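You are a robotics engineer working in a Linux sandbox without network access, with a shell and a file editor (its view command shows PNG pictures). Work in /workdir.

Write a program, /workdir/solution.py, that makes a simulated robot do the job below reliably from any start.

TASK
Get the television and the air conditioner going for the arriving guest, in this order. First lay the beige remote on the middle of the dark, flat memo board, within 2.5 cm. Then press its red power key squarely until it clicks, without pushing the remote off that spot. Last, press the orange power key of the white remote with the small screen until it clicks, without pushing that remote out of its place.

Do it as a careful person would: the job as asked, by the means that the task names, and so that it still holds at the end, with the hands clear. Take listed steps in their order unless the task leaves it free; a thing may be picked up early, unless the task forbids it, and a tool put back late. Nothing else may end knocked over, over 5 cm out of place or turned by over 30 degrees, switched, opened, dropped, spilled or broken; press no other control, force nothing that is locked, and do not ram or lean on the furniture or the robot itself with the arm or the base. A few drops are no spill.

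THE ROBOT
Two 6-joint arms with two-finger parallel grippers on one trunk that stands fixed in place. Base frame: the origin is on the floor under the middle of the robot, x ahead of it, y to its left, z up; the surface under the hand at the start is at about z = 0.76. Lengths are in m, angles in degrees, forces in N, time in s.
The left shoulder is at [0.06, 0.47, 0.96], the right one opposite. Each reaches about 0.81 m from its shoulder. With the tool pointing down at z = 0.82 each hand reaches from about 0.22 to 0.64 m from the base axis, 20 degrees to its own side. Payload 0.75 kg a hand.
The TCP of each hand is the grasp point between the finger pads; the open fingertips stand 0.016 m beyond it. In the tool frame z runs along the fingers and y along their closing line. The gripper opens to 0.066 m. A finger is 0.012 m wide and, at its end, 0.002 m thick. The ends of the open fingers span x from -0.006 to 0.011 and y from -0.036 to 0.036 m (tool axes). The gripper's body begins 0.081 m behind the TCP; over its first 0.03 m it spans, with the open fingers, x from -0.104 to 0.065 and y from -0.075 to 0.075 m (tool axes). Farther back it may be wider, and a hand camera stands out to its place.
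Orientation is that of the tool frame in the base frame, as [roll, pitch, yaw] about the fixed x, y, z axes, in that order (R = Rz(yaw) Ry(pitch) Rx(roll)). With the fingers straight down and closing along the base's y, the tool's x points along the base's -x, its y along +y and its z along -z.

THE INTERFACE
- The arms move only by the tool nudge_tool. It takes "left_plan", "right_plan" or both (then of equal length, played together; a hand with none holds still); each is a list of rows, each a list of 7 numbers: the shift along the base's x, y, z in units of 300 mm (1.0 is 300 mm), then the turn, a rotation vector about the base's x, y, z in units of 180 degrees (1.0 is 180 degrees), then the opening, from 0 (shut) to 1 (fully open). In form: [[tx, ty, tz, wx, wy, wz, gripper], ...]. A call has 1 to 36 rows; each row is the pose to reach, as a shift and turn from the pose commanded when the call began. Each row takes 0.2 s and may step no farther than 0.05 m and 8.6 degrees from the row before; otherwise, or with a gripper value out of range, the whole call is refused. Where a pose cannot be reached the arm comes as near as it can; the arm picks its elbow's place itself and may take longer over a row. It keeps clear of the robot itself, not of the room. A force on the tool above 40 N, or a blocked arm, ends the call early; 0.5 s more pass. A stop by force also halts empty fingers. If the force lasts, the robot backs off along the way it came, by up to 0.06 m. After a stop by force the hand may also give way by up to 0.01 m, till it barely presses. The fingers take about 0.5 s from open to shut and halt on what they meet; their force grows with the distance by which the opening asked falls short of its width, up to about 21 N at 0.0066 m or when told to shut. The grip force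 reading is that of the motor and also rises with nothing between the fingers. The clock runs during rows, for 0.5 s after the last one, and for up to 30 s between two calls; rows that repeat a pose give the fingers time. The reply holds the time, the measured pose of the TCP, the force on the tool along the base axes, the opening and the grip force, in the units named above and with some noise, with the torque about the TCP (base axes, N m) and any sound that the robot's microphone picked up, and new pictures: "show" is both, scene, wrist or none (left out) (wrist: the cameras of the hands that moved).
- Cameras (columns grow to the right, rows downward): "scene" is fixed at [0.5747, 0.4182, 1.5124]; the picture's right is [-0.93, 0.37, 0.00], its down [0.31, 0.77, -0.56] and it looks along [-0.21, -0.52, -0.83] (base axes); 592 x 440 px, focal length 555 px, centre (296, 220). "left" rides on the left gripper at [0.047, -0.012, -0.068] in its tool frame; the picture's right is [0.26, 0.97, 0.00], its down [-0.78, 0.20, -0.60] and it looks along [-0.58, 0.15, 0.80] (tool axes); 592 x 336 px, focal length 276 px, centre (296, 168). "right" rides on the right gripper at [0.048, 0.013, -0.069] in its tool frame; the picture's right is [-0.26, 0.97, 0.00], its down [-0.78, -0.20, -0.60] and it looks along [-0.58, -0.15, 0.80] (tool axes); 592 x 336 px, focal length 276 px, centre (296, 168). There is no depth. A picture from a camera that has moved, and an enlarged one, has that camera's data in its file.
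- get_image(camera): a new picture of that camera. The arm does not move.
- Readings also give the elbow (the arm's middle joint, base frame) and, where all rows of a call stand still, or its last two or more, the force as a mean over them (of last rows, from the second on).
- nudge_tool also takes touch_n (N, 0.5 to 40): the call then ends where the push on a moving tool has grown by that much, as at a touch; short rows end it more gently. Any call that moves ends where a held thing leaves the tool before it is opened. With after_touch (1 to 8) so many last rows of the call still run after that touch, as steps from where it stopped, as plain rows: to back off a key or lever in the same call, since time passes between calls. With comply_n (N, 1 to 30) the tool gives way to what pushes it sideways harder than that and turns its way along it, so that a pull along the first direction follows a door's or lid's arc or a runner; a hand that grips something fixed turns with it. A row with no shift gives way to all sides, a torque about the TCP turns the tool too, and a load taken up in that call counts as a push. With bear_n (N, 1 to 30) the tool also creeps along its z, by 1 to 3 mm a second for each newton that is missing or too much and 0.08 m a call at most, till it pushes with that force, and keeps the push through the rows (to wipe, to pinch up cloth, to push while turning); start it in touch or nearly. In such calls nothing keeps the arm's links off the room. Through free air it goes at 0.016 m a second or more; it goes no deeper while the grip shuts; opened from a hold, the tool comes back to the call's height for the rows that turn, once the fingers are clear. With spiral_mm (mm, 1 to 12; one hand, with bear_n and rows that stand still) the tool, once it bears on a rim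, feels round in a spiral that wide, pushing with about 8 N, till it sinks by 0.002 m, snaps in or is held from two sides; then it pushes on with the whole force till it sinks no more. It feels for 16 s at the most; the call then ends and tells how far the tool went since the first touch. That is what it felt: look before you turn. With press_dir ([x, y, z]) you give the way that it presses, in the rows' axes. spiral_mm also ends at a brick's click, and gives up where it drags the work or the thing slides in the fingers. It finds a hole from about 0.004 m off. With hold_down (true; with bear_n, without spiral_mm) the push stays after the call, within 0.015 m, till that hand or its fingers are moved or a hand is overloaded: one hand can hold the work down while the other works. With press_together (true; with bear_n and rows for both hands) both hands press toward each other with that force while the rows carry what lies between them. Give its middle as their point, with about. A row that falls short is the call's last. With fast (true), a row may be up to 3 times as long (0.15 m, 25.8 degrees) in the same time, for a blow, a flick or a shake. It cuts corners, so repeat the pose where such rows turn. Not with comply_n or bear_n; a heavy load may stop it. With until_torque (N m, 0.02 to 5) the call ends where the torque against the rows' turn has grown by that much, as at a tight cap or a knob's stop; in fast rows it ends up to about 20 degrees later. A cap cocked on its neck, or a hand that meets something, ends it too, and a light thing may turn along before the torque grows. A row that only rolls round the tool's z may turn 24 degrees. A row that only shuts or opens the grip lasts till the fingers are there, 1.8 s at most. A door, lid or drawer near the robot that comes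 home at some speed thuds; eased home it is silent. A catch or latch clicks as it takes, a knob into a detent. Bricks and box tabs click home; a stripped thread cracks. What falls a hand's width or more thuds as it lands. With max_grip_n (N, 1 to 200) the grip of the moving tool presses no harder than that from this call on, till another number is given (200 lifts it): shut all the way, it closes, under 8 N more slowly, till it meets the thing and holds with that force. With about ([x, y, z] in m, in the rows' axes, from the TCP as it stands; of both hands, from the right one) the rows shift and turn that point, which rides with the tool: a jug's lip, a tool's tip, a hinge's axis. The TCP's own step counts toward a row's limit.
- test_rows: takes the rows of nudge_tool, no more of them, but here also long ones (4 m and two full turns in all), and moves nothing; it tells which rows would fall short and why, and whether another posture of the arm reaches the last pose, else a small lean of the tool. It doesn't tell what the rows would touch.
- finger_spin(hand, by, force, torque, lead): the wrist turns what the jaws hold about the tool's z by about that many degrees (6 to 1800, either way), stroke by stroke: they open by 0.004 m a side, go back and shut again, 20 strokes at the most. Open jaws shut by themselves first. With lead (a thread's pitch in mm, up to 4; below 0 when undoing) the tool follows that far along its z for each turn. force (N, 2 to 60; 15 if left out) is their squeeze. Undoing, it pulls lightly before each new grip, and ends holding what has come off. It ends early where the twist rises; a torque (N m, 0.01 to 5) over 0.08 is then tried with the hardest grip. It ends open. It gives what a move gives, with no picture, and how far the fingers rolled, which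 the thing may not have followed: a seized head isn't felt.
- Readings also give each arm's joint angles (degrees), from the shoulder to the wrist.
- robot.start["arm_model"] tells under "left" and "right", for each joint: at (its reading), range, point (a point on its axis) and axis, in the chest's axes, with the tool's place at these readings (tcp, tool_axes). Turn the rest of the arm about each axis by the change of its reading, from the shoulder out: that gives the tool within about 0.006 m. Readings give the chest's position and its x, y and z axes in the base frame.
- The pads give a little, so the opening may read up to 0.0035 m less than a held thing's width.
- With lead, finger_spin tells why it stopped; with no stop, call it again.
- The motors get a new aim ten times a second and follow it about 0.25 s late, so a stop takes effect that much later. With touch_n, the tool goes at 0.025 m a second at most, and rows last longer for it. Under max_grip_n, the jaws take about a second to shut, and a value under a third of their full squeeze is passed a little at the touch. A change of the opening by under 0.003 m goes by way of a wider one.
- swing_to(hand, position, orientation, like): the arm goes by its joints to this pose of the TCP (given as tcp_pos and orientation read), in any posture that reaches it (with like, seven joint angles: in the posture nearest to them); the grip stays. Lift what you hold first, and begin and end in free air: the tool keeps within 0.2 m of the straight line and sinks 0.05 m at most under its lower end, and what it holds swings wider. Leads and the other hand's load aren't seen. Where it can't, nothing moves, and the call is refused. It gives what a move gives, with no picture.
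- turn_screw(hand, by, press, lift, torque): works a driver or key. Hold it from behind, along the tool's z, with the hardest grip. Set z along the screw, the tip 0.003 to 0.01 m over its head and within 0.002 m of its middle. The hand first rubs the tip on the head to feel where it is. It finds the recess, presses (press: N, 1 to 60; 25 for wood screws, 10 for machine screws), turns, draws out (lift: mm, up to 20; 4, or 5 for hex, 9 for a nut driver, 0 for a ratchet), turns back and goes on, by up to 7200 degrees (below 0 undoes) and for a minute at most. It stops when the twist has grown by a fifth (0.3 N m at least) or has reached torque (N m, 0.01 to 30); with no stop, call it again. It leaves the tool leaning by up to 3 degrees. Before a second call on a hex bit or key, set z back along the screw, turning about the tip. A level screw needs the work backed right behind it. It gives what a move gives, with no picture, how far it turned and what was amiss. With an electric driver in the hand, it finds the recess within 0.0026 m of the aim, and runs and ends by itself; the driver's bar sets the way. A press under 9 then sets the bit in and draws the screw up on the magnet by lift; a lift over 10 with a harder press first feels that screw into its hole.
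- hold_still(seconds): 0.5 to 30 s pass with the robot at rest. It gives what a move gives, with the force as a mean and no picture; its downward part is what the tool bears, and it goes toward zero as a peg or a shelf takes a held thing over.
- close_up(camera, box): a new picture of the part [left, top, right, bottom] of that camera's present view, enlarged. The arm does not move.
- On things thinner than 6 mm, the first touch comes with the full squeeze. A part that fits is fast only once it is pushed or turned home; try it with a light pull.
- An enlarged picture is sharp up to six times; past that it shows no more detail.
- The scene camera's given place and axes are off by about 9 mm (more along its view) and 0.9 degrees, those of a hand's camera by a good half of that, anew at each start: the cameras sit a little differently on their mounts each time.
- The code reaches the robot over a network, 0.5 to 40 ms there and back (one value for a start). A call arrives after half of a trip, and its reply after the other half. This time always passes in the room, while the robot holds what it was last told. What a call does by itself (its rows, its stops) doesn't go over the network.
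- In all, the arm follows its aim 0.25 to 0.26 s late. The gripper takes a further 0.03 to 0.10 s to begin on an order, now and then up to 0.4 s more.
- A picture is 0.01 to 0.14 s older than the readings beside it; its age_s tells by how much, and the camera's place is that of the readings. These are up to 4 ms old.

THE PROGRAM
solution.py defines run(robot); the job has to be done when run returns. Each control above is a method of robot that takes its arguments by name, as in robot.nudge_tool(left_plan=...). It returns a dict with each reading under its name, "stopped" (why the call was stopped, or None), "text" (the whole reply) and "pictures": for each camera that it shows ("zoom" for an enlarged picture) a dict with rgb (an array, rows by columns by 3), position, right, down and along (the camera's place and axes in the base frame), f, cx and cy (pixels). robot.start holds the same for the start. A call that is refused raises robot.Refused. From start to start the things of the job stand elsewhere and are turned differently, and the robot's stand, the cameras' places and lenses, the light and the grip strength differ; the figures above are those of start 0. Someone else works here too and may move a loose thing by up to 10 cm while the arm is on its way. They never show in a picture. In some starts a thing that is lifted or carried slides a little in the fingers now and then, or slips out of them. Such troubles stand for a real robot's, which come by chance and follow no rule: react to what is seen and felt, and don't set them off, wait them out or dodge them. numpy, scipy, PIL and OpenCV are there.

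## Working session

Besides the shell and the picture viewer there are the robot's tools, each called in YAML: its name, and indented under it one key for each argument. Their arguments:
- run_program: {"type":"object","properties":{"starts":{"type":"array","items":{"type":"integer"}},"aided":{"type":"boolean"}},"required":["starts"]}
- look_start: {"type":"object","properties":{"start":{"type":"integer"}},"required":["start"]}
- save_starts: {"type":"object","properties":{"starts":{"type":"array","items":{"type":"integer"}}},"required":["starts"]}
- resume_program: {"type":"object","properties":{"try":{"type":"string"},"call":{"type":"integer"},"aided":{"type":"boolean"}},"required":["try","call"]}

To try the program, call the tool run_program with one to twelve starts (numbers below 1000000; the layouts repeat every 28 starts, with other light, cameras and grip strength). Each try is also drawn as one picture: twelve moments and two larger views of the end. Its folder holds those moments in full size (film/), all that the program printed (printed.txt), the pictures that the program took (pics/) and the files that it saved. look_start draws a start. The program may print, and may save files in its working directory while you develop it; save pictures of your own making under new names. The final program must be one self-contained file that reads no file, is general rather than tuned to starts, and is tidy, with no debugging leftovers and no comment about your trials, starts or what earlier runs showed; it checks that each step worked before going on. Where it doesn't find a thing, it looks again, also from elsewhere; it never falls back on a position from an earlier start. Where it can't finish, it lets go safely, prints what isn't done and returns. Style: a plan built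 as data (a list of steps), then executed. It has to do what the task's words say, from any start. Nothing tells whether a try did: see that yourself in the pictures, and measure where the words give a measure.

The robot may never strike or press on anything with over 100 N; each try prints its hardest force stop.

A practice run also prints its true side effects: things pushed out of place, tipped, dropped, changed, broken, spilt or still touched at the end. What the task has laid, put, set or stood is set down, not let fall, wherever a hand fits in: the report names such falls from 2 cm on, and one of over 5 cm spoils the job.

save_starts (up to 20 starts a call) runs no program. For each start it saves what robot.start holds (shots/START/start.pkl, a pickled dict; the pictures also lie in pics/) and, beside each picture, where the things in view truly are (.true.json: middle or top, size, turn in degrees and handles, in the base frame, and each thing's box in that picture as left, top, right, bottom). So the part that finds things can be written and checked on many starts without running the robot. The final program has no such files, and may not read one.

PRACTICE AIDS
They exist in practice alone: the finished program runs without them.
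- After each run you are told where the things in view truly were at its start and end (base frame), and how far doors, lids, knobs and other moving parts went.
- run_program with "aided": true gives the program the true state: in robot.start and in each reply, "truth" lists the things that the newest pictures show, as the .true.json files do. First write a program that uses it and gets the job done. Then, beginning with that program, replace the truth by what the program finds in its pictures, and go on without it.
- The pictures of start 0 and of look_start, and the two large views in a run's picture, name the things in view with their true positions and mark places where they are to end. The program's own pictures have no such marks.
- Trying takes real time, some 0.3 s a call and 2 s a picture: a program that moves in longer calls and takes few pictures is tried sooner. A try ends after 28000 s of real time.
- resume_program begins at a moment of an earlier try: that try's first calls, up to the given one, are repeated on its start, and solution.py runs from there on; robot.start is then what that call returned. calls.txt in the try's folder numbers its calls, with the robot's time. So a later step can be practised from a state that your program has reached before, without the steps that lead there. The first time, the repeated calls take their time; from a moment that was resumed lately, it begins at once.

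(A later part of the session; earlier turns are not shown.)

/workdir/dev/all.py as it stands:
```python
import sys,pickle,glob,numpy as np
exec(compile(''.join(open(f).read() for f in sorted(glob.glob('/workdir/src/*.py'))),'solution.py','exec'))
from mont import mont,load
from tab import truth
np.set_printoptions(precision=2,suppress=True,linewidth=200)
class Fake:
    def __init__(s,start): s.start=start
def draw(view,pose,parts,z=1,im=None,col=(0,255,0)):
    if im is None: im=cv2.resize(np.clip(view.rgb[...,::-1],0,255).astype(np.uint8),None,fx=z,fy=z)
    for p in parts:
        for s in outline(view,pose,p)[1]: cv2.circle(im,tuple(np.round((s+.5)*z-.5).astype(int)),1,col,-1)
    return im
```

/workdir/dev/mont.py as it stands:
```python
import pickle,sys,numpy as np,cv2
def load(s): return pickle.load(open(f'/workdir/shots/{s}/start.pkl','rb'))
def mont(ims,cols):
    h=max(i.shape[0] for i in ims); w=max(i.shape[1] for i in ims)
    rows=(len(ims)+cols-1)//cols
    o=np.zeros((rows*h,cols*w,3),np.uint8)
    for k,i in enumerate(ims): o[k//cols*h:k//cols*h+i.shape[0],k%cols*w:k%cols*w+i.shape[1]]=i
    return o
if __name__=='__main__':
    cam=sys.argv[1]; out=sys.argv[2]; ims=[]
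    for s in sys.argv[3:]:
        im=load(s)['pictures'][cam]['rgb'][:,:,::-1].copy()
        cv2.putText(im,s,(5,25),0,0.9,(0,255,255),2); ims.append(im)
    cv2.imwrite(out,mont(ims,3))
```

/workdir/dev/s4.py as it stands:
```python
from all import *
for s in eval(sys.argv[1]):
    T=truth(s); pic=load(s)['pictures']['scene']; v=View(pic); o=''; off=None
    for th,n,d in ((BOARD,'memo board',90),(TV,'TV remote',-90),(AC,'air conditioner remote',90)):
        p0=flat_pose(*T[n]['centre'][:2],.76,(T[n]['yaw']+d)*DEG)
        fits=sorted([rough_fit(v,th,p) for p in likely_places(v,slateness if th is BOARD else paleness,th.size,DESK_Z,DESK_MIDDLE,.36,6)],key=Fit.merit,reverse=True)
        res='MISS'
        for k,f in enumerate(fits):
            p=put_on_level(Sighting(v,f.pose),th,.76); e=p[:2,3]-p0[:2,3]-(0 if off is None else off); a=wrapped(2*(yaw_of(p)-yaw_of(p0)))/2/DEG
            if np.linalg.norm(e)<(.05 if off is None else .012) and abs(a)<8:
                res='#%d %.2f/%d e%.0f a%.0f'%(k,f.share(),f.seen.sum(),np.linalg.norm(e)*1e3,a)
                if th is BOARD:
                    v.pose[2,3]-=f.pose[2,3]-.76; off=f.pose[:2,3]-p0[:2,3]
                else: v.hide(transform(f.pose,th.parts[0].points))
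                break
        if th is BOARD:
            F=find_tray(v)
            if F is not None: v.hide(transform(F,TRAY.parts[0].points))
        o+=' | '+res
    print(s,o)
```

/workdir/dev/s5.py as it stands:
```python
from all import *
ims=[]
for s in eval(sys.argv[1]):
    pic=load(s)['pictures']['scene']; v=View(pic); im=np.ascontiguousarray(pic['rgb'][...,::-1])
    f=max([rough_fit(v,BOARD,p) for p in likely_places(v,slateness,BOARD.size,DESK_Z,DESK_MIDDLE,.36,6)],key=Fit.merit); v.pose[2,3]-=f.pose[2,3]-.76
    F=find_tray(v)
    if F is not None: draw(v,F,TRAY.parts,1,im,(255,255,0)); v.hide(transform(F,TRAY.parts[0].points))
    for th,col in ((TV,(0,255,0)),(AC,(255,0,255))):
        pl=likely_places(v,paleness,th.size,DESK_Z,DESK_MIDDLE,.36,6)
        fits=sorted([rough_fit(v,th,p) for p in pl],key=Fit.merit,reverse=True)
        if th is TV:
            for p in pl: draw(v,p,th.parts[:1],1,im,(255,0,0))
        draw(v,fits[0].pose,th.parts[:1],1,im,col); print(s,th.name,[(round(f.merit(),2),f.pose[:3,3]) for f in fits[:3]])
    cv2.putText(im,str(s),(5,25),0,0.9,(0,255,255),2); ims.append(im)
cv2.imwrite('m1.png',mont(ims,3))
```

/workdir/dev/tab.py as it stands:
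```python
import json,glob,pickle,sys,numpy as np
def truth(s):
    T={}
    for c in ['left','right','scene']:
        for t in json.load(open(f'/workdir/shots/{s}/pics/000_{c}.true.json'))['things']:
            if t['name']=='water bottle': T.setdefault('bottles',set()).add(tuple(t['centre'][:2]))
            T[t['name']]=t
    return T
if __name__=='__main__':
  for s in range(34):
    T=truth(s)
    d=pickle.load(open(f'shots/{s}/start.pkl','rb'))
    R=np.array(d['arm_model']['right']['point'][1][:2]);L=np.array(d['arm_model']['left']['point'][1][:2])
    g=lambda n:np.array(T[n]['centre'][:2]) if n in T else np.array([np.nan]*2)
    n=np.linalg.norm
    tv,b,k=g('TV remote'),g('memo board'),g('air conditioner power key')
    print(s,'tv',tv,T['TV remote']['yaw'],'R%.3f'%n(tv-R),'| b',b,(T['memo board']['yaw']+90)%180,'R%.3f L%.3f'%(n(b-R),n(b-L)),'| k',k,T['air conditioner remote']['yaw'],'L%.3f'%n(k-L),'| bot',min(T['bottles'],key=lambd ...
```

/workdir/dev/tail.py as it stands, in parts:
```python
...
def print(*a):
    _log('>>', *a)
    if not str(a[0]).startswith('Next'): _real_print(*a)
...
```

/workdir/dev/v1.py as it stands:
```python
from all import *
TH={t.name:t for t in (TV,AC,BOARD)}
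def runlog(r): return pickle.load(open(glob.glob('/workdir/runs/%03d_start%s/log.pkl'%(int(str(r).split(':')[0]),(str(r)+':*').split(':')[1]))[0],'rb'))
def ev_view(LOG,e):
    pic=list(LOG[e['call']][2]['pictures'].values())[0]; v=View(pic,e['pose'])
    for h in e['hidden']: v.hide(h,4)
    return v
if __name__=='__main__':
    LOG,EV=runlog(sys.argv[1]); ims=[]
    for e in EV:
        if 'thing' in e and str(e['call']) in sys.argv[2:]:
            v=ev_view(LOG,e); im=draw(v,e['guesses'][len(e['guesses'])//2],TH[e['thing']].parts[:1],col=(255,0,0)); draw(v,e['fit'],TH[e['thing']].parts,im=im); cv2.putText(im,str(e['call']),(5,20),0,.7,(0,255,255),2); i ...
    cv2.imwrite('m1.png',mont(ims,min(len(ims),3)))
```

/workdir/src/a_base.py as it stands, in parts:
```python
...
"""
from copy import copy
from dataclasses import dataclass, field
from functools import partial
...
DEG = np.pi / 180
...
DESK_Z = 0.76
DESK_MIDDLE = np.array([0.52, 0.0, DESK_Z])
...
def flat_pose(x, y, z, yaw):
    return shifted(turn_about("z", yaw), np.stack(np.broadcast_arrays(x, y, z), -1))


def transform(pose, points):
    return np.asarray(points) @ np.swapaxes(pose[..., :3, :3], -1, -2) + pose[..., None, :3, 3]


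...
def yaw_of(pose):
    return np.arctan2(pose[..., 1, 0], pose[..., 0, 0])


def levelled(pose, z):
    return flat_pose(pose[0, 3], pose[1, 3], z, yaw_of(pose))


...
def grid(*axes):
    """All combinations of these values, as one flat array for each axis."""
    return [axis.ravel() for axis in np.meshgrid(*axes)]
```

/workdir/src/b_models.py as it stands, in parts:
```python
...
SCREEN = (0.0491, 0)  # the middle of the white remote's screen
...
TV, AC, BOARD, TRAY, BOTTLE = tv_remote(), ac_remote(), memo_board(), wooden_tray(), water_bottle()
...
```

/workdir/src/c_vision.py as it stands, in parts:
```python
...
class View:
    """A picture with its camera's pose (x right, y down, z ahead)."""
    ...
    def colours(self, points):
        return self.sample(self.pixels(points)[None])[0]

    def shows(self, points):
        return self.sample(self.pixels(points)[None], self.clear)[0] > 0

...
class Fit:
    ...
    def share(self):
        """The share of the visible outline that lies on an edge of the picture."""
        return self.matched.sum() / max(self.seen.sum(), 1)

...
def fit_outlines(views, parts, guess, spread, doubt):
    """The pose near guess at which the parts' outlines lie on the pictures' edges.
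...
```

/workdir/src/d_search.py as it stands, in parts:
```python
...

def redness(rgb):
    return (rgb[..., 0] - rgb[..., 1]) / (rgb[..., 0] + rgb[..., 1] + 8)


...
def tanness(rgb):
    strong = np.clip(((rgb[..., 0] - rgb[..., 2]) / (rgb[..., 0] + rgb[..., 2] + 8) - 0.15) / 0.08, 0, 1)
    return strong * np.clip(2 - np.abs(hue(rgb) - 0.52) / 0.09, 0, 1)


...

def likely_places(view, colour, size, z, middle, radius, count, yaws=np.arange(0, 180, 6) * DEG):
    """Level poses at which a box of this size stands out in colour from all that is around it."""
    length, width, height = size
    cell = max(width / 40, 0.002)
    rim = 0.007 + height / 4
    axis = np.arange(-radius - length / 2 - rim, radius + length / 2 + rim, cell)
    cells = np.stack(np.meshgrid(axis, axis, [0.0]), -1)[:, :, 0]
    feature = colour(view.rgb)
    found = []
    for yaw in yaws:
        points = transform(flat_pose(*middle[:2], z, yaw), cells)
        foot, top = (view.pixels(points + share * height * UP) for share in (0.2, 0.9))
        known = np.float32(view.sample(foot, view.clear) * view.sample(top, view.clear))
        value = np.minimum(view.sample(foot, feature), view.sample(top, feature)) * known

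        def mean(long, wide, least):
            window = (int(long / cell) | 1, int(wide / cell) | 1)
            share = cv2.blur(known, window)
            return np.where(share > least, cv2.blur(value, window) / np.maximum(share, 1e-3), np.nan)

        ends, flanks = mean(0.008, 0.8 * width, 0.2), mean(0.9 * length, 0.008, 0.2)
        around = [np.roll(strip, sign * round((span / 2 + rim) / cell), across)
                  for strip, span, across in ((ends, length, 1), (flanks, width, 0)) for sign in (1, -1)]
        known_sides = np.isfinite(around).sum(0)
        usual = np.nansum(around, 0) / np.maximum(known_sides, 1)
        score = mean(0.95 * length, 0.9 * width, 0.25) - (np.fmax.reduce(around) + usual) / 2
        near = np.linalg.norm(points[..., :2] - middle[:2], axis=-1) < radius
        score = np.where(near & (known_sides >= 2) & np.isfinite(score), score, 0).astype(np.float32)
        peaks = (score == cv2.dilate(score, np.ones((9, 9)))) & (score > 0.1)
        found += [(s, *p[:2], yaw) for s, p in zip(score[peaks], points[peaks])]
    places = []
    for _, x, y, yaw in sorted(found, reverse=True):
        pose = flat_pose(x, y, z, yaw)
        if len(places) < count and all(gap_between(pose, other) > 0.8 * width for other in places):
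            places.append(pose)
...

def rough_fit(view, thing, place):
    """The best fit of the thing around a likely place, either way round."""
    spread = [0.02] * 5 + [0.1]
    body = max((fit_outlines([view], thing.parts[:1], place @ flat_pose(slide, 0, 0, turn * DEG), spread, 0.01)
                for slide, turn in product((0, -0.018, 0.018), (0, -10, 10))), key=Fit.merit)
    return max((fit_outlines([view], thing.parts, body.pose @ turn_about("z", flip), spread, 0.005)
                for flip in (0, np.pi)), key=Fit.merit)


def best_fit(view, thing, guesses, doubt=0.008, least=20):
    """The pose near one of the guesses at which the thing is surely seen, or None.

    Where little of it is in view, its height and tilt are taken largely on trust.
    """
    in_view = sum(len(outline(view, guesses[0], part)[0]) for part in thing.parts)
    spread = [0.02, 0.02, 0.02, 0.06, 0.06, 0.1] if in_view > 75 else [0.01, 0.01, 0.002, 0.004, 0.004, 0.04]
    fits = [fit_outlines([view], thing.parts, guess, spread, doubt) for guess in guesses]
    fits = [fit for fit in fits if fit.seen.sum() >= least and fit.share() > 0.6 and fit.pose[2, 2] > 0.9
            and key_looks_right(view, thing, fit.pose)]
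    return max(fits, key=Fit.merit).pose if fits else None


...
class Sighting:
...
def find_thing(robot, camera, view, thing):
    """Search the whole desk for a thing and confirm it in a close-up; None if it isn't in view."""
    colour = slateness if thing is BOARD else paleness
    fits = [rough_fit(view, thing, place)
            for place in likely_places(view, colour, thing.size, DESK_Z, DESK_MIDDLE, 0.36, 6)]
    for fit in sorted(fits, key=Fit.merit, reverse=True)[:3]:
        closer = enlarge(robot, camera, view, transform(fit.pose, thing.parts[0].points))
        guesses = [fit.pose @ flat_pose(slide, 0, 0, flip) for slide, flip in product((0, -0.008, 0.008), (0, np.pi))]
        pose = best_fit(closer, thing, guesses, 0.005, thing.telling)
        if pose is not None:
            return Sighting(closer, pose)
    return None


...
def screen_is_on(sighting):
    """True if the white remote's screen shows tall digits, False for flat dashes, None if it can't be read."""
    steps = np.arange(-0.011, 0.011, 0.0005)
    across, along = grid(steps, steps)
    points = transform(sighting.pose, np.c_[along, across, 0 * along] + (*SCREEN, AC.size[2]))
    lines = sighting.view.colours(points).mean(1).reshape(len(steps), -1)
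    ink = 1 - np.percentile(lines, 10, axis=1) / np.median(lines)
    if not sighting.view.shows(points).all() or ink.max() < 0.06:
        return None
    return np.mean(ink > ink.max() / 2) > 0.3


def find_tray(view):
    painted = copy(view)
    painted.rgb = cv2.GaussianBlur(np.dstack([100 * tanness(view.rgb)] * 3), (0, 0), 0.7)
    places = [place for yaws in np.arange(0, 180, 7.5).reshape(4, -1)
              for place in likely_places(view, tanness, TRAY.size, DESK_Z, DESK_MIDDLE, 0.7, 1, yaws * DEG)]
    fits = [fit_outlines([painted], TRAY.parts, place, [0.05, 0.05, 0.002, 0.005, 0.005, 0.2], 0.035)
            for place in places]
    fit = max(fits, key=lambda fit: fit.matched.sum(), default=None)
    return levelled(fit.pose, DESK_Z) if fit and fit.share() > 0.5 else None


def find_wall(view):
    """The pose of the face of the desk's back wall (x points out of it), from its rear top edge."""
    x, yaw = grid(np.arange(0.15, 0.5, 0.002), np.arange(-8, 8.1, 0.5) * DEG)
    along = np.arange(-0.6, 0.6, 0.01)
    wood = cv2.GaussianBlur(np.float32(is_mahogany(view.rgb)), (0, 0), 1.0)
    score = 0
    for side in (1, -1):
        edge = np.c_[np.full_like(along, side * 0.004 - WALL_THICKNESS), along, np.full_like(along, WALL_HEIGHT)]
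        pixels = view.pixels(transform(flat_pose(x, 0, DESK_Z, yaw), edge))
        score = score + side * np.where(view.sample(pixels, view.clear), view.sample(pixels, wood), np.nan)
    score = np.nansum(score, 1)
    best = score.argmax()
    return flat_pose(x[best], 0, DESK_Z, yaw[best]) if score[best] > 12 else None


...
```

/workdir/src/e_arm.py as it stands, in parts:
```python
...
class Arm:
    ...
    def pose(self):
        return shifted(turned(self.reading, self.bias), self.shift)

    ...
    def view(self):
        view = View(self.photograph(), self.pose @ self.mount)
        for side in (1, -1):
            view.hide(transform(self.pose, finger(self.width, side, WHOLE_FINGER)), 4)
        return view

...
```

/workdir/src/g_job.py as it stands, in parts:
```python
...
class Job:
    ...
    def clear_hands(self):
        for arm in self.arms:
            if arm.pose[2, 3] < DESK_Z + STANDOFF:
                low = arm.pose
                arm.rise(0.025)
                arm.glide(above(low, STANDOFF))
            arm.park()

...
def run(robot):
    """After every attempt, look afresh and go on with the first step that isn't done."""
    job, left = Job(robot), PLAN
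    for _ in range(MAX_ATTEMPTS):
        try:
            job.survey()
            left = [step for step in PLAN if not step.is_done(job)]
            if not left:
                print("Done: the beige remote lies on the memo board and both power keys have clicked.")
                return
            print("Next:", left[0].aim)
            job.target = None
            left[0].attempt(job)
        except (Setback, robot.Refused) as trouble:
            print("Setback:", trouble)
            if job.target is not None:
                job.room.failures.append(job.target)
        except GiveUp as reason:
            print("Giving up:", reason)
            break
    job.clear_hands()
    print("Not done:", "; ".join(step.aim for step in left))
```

View /workdir/dev/m1.png

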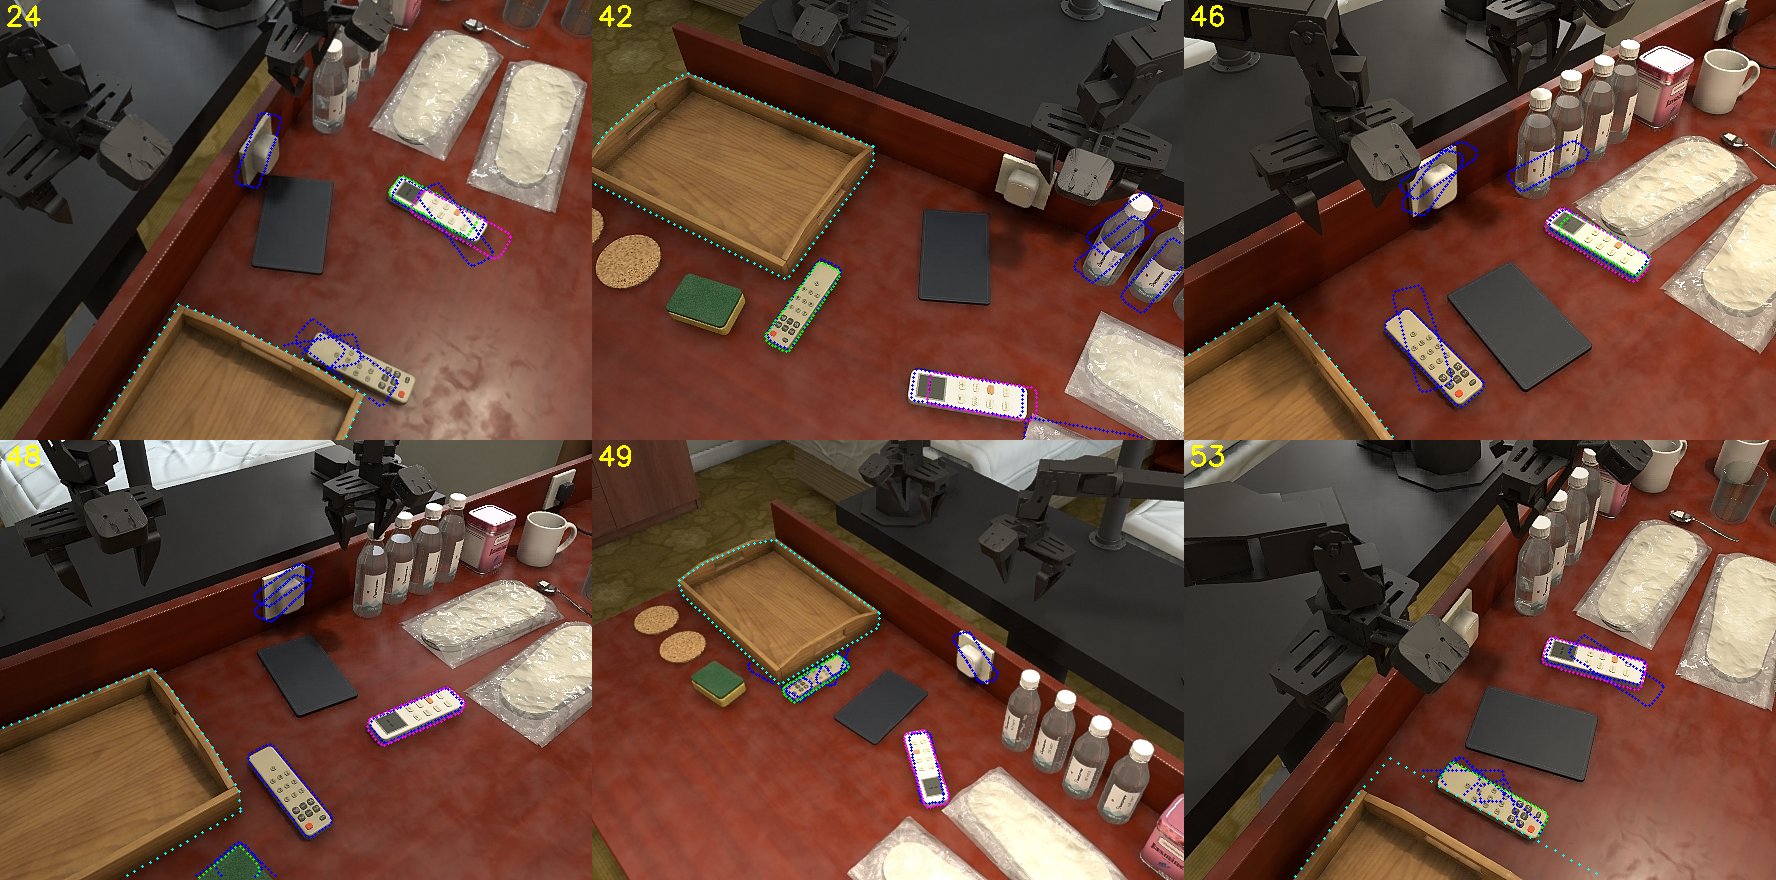

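```bash
cd /workdir && python3 - <<'E'
f='src/d_search.py'; s=open(f).read()
i=s.index('def rough_fit'); j=s.index('def best_fit')
s=s[:i]+'''def rough_fit(view, thing, place):
    """The best level fit of the thing around a likely place, either way round."""
    guesses = [place @ flat_pose(slide, 0, 0, (turn + flip) * DEG)
               for slide, turn, flip in product((0, -0.018, 0.018), (-6, 6), (0, 180))]
    return max((fit_outlines([view], thing.parts, guess, [0.02, 0.02, 0.002, 0.02, 0.02, 0.1], 0.01)
                for guess in guesses), key=Fit.merit)


'''+s[j:]
open(f,'w').write(s)
E
cd dev; export OMP_NUM_THREADS=1; time (python3 s4.py 'range(0,37)' > s3a.txt 2>&1 & python3 s4.py 'range(37,74)' > s3b.txt 2>&1; wait); cat s3a.txt s3b.txt | awk '/MISS|#[1-5]| 0\.[0-6][0-9]\/| e[6-9] a[^|]*\|? *(#|$)/' | grep -E "MISS|#[1-5]| 0\.[0-6][0-9]/"
```

```text
8  | #0 0.51/76 e13 a-1 | #0 0.91/147 e10 a-0 | #0 0.83/226 e10 a0
24  | #0 0.85/72 e17 a0 | MISS | #0 0.79/234 e5 a-1
29  | #0 0.92/76 e25 a1 | #0 0.61/165 e9 a0 | #0 0.92/226 e7 a1
31  | #1 0.82/73 e21 a1 | #0 0.80/143 e6 a2 | #0 0.76/270 e4 a1
34  | #1 0.70/80 e9 a0 | #0 0.94/171 e4 a0 | #0 0.67/267 e3 a-0
37  | #0 0.80/76 e16 a-1 | #0 0.80/138 e7 a-0 | #0 0.65/272 e5 a-2
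50  | #0 1.00/64 e14 a-2 | #0 0.81/135 e2 a-1 | MISS
56  | #0 0.51/78 e24 a-0 | MISS | #0 0.72/276 e5 a-1
59  | #0 1.00/75 e11 a-1 | #0 0.84/140 e2 a0 | #0 0.63/305 e4 a-1
60  | #0 0.68/76 e23 a2 | #0 0.86/167 e8 a2 | #0 0.77/279 e5 a1
real	3m37.823s
user	7m0.327s
sys	0m11.847s
```

```bash
cd /workdir/dev && cat > s6.py <<'E'
from all import *
ims=[]
for s in eval(sys.argv[1]):
    T=truth(s); pic=load(s)['pictures']['scene']; v=View(pic); im=np.ascontiguousarray(pic['rgb'][...,::-1])
    t=T['memo board']; p0=flat_pose(*t['centre'][:2],0.76,(t['yaw']+90)*DEG)
    f=fit_outlines([v],BOARD.parts,p0,[.02]*5+[.1],.03); v.pose[2,3]-=f.pose[2,3]-.76; off=f.pose[:3,3]-p0[:3,3]
    painted = copy(v); painted.rgb = cv2.GaussianBlur(np.dstack([100 * tanness(v.rgb)] * 3), (0, 0), 0.7)
    im=np.uint8(painted.rgb*2.5)
    for yaws in np.arange(0, 180, 7.5).reshape(4, -1):
        for p in likely_places(v, tanness, TRAY.size, DESK_Z, DESK_MIDDLE, 0.7, 2, yaws * DEG):
            f=fit_outlines([painted], TRAY.parts, p, [0.05, 0.05, 0.002, 0.005, 0.005, 0.2], 0.035)
            print(s,p[:2,3],round(yaw_of(p)/DEG),f.pose[:2,3]-off[:2],round(yaw_of(f.pose)/DEG),f.matched.sum(),f.seen.sum())
            draw(v,f.pose,TRAY.parts,1,im,(0,255,0))
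    print(T['night light']['centre'])
    ims.append(im)
cv2.imwrite('m1.png',mont(ims,3))
E
python3 s6.py '[53,49,48]'
```

```text
53 [ 0.45 -0.27] 0 [ 0.44 -0.24] 0 22 56
53 [ 0.22 -0.2 ] 38 [ 0.23 -0.2 ] 42 5 57
53 [ 0.39 -0.31] 68 [ 0.4  -0.31] 55 5 45
53 [ 0.39 -0.08] 52 [ 0.39 -0.05] 61 9 105
53 [ 0.45 -0.3 ] 105 [ 0.5  -0.31] 117 4 39
53 [ 0.48 -0.27] 158 [ 0.47 -0.27] 152 5 46
53 [ 0.24 -0.17] 142 [ 0.25 -0.16] 148 7 77
[0.315, 0.11, 0.835]
49 [ 0.46 -0.45] 38 [ 0.5  -0.43] 40 12 90
49 [ 0.87 -0.49] 0 [ 0.92 -0.47] 0 14 49
49 [ 0.47 -0.44] 82 [ 0.51 -0.42] 89 74 91
49 [ 0.79 -0.59] 82 [ 0.83 -0.62] 86 9 51
49 [ 0.47 -0.4 ] 90 [ 0.51 -0.42] 89 74 91
49 [ 0.81 -0.59] 98 [ 0.86 -0.6 ] 96 10 48
49 [ 0.46 -0.4 ] 135 [ 0.49 -0.41] 143 6 93
49 [ 0.87 -0.54] 172 [ 0.92 -0.53] -177 7 45
[0.365, 0.06, 0.835]
48 [ 0.51 -0.35] 0 [ 0.55 -0.34] 0 25 49
48 [ 0.44 -0.42] 82 [ 0.46 -0.42] 90 55 55
48 [ 0.47 -0.41] 90 [ 0.46 -0.42] 90 55 55
48 [ 0.52 -0.36] 172 [ 0.55 -0.34] 180 25 49
[0.315, 0.06, 0.835]
```

View /workdir/dev/m1.png

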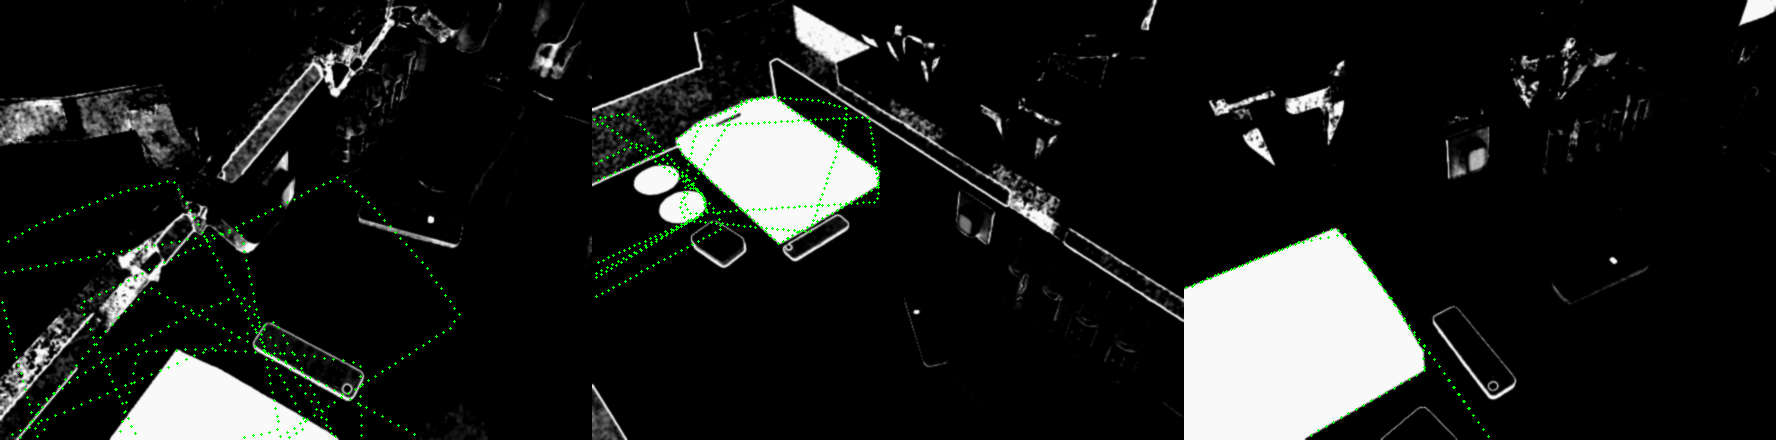

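```bash
cd /workdir && python3 - <<'E'
f='src/d_search.py'; s=open(f).read()
i=s.index('def rough_fit'); j=s.index('def best_fit')
s=s[:i]+'''def rough_fit(view, thing, place):
    """The best fit of the thing around a likely place, either way round."""
    guesses = [place @ flat_pose(slide, 0, 0, (turn + flip) * DEG)
               for slide, turn, flip in product((0, -0.018, 0.018), (0, -10, 10), (0, 180))]
    level = max((fit_outlines([view], thing.parts, guess, LEVEL, 0.01) for guess in guesses), key=Fit.merit)
    return max(level, fit_outlines([view], thing.parts, level.pose, FREE, 0.008), key=Fit.merit)


'''+s[j:]
s=s.replace('''    spread = [0.02, 0.02, 0.02, 0.06, 0.06, 0.1] if in_view > 75 else [0.01, 0.01, 0.002, 0.004, 0.004, 0.04]
    fits = [fit_outlines([view], thing.parts, guess, spread, doubt) for guess in guesses]
''','''    fits = [fit_outlines([view], thing.parts, guess, FREE if in_view > 75 else LEVEL, doubt) for guess in guesses]
''')
s=s.replace('''def redness(rgb):''','''# How freely a fit may shift along x, y, z and turn about them.
FREE = (0.02, 0.02, 0.02, 0.06, 0.06, 0.1)
LEVEL = (0.02, 0.02, 0.002, 0.005, 0.005, 0.1)


def redness(rgb):''')
s=s.replace('''def likely_places(view, colour, size, z, middle, radius, count, yaws=np.arange(0, 180, 6) * DEG):
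    """Level poses at which a box of this size stands out in colour from all that is around it."""
''','''def likely_places(view, colour, size, z, radius, count, yaws=np.arange(0, 180, 6) * DEG, least=0.25):
    """Level poses at which a box of this size stands out in colour from all that is around it.

    They lie within radius of the desk's middle, and at least the given share of the box is in view.
    """
''')
s=s.replace('flat_pose(*middle[:2], z, yaw), cells','flat_pose(*DESK_MIDDLE[:2], z, yaw), cells').replace('points[..., :2] - middle[:2]','points[..., :2] - DESK_MIDDLE[:2]')
s=s.replace('def mean(long, wide, least):','def mean(long, wide):').replace('mean(0.008, 0.8 * width, 0.2), mean(0.9 * length, 0.008, 0.2)','mean(0.008, 0.8 * width), mean(0.9 * length, 0.008)').replace('mean(0.95 * length, 0.9 * width, 0.25)','mean(0.95 * length, 0.9 * width)')
s=s.replace(' DESK_MIDDLE, 0.',' 0.')
i=s.index('def find_tray'); j=s.index('def find_wall(')
s=s[:i]+'''def find_tray(view):
    """The tray's pose, from the outline of the tan patch that it makes; a corner of it is enough."""
    tan = cv2.morphologyEx(tanness(view.rgb), cv2.MORPH_OPEN, np.ones((5, 5)))
    painted = copy(view)
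    painted.rgb = cv2.GaussianBlur(np.dstack([100 * tan] * 3), (0, 0), 0.7)
    places = [place for yaws in np.arange(0, 180, 7.5).reshape(4, -1) * DEG for least in (0.25, 0.06)
              for place in likely_places(view, tanness, TRAY.size, DESK_Z, 0.7, 2, yaws, least)]
    fit = max((fit_outlines([painted], TRAY.parts, place, LEVEL, 0.035) for place in places),
              key=Fit.merit, default=None)
    return levelled(fit.pose, DESK_Z) if fit and fit.share() > 0.5 else None


'''+s[j:]
open(f,'w').write(s)
E
cd dev; sed -i 's/DESK_Z,DESK_MIDDLE,/DESK_Z,/g' s4.py s5.py
python3 - <<'E'
s=open('s4.py').read()
s=s.replace("            if F is not None: v.hide","            nl=T['night light']['centre']; o+=' tray %s'%('NONE' if F is None else '%.0f %.0f %.0f'%(*((F[:2,3]-off-(nl[0]+.145,nl[1]-.475))*1e3),yaw_of(F)/DEG%180))\n            if F is not None: v.hide")
open('s4.py','w').write(s)
E
export OMP_NUM_THREADS=1; time (python3 s4.py 'range(0,37)' > s3a.txt 2>&1 & python3 s4.py 'range(37,74)' > s3b.txt 2>&1; wait); cat s3a.txt s3b.txt | grep -E "MISS|#[1-5]| 0\.[0-6][0-9]/|NONE|Error"; cat s3a.txt s3b.txt | awk '{printf "%s:%s,%s,%s  ",$1,$3,$4,$5}'
```

```text
50  tray -3 -3 89 | #0 1.00/64 e14 a-2 | #0 0.82/135 e2 a-0 | MISS
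59  tray -7 0 89 | #0 1.00/75 e10 a-1 | #0 0.87/138 e2 a-2 | #0 0.66/303 e3 a-1
0:4,-1,90  1:2,1,90  2:-0,1,90  3:-2,2,90  4:-5,2,89  5:-2,1,90  6:-2,-0,89  7:-3,0,90  8:-3,1,90  9:-6,0,90  10:4,2,90  11:2,1,90  12:3,1,90  13:-1,-1,90  14:3,-1,90  15:2,-2,90  16:1,2,90  17:-0,-2,90  18:-1,-2,90  19:-1,-1,90  20:1,3,90  21:-5,1,90  22:4,-1,91  23:5,0,91  24:-5,-0,90  25:-6,-1,89  26:5,1,90  27:-3,0,89  28:7,-3,91  29:8,-1,91  30:2,0,90  31:10,2,91  32:0,2,90  33:0,0,90  34:-1,1,90  35:4,-1,91  36:9,1,91  37:-3,3,90  38:-6,1,89  39:3,3,90  40:-1,0,90  41:6,-2,90  42:-4,-0,90  43:-0,1,90  44:2,-2,90  45:5,-1,90  46:-3,2,90  47:-3,2,90  48:2,-2,90  49:-5,-2,90  50:-3,-3,89  51:-3,2,90  52:-0,2,90  53:-3,2,90  54:2,-1,90  55:4,-1,91  56:-2,0,89  57:-3,-1,90  58:9,-0,91  59:-7,0,89  60:9,1,91  61:-1,1,90  62:-3,1,90  63:10,-8,90  64:4,-1,90  65:-4,0,89  66:-3,1,90  67:-8,3,89  68:-9,2,89  69:-4,5,89  70:4,-2,90  71:-1,-1,90  72:2,-1,90  73:3,1,91  
real	6m3.674s
user	11m30.650s
sys	0m15.579s
```

```bash
cd /workdir/dev && python3 s5.py '[50]' | cut -c1-250; python3 - <<'E'
from v1 import *
for r in ('7:6','8:3','8:23','9:23','9:24','9:16','10:16'):
    LOG,EV=runlog(r); o=''
    for e in EV:
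        if e.get('thing')=='white remote' and e['ok']:
            s=Sighting(ev_view(LOG,e),e['fit'])
            steps = np.arange(-0.011, 0.011, 0.0005); across, along = grid(steps, steps)
            points = transform(s.pose, np.c_[along, across, 0 * along] + (*SCREEN, AC.size[2]))
            lines = s.view.colours(points).mean(1).reshape(len(steps), -1); ink = 1 - np.percentile(lines, 10, axis=1) / np.median(lines)
            if LOG[e['call']][0]=='close_up' or screen_is_on(s) is not None: o+=' %d%s:%s(%.2f,%.2f)'%(e['call'],LOG[e['call']][0][0],screen_is_on(s),ink.max(),np.mean(ink>ink.max()/2))
    print(r,o)
E
```

```text
50 beige remote [(np.float64(0.77), array([ 0.63, -0.12,  0.75])), (np.float64(0.54), array([0.44, 0.15, 0.76])), (np.float64(0.39), array([0.45, 0.18, 0.76]))]
50 white remote [(np.float64(0.58), array([0.44, 0.18, 0.75])), (np.float64(0.54), array([0.44, 0.15, 0.76])), (np.float64(0.46), array([0.32, 0.31, 0.76]))]
7:6  6c:False(0.26,0.14) 20c:False(0.26,0.14) 34c:False(0.26,0.14) 76c:False(0.26,0.14) 129c:False(0.26,0.14) 160c:False(0.26,0.14) 193c:True(0.26,0.50)
8:3  6c:False(0.28,0.14) 20c:False(0.28,0.14) 64c:False(0.28,0.14) 92c:False(0.28,0.14) 122c:True(0.27,0.50)
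8:23  6c:False(0.33,0.16) 21c:False(0.33,0.16) 35c:False(0.33,0.16) 49c:False(0.34,0.16) 63c:False(0.33,0.16) 77c:False(0.34,0.16) 91c:False(0.34,0.16) 105c:False(0.34,0.16) 119c:False(0.34,0.16) 133c:False(0.34,0.16) 147c:False(0.34,0.16) 161c:False(0.34,0.16) 175c:False(0.34,0.16) 189c:False(0.34,0.16) 203c:False(0.34,0.16) 217c:False(0.34,0.16) 231c:False(0.34,0.16) 245c:False(0.34,0.16) 259c:False(0.34,0.16) 273c:False(0.34,0.16) 287c:False(0.33,0.16) 301c:False(0.34,0.16) 315c:False(0.34,0.16) 329c:False(0.34,0.16)
9:23  6c:False(0.33,0.16) 20c:False(0.33,0.16) 53c:False(0.33,0.16) 97c:False(0.32,0.16) 125c:False(0.34,0.16) 153c:True(0.34,0.48)
9:24  12c:False(0.31,0.14) 39c:False(0.32,0.14) 83c:False(0.31,0.14) 111c:False(0.32,0.14) 138c:True(0.31,0.48)
9:16  6c:False(0.27,0.14) 20c:False(0.27,0.14) 62c:False(0.27,0.14) 91c:False(0.27,0.14) 120c:True(0.26,0.50)
10:16  6c:False(0.27,0.14) 20c:False(0.27,0.14) 49c:True(0.26,0.50) 78c:False(0.27,0.14) 103c:True(0.26,0.48) 129c:False(0.27,0.14)<stdin>:9: RuntimeWarning: invalid value encountered in divide
solution.py:532: RuntimeWarning: invalid value encountered in divide
  """The stretches (from, to) along the wall in which something pale covers it."""
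```

View /workdir/dev/m1.png

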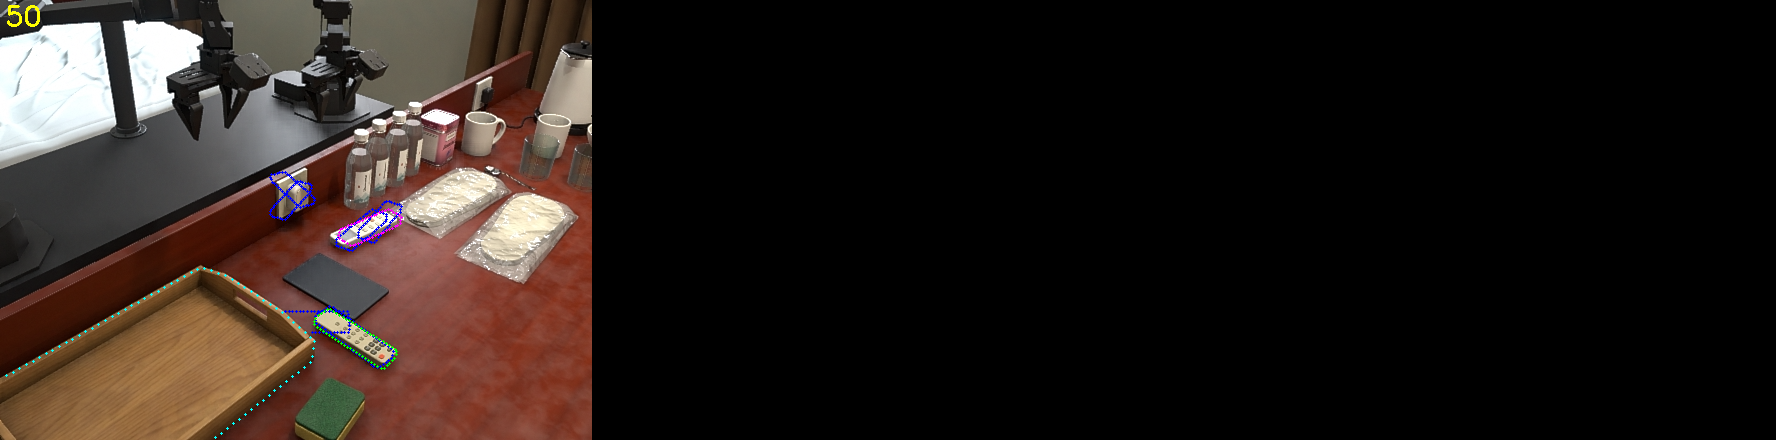

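```bash
cd /workdir && python3 - <<'E'
f='src/d_search.py'; s=open(f).read()
a='''        guesses = [fit.pose @ flat_pose(slide, 0, 0, flip) for slide, flip in product((0, -0.008, 0.008), (0, np.pi))]
'''
assert a in s
s=s.replace(a,'''        guesses = [fit.pose @ flat_pose(slide, 0, 0, flip)
                   for slide, flip in product((0, -0.01, 0.01, -0.02, 0.02), (0, np.pi))]
''')
a=s[s.index('    lines = sighting.view.colours'):s.index('def find_tray')]
s=s.replace(a,'''    if not sighting.view.shows(points).all():
        return None
    lines = 1 + sighting.view.colours(points).mean(1).reshape(len(steps), -1)
    ink = 1 - np.percentile(lines, 10, axis=1) / np.median(lines)
    return np.mean(ink > ink.max() / 2) > 0.3 if ink.max() > 0.1 else None


''')
open(f,'w').write(s)
f='src/g_job.py'; s=open(f).read()
a='''    job.clear_hands()
    print("Not done:"'''
assert a in s
s=s.replace(a,'''    with suppress(Setback, robot.Refused):
        job.clear_hands()
    print("Not done:"''')
open(f,'w').write(s)
f='src/a_base.py'; s=open(f).read()
s=s.replace('from copy import copy\n','from contextlib import suppress\nfrom copy import copy\n'); open(f,'w').write(s)
E
cat > dev/sm.py <<'E'
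import sys,glob,re
for d in sorted(glob.glob('/workdir/runs/%03d_*'%int(sys.argv[1]))):
    print('==',d.split('/')[-1])
    for l in open(d+'/log.txt'):
        l=l.rstrip()
        if re.search(r'Setback|Giving|Not done|STOP|CARRY|PUSH|NOT SEEN|Traceback|Error',l) and 'click None' not in l.replace('click, click','XX'): print(l[:150])
        elif 'approached' in l: print(re.sub(r' +',' ',l)[:110])
        elif 'SURVEY' in l: last=l
        elif ' hold ' in l and max(abs(float(x)) for x in re.search(r'hold \[(.*)\]',l)[1].split())>2: print(l[:100])
    fs=[float(x) for x in re.findall(r'OK (0\.\d\d)',open(d+'/log.txt').read())]
    print('gap',re.search(r'gap (\S+)',last)[1],'min share',min(fs),'NOs',open(d+'/log.txt').read().count(' NO '))
E
dev/mk.sh
```

```text
1535 solution.py
```

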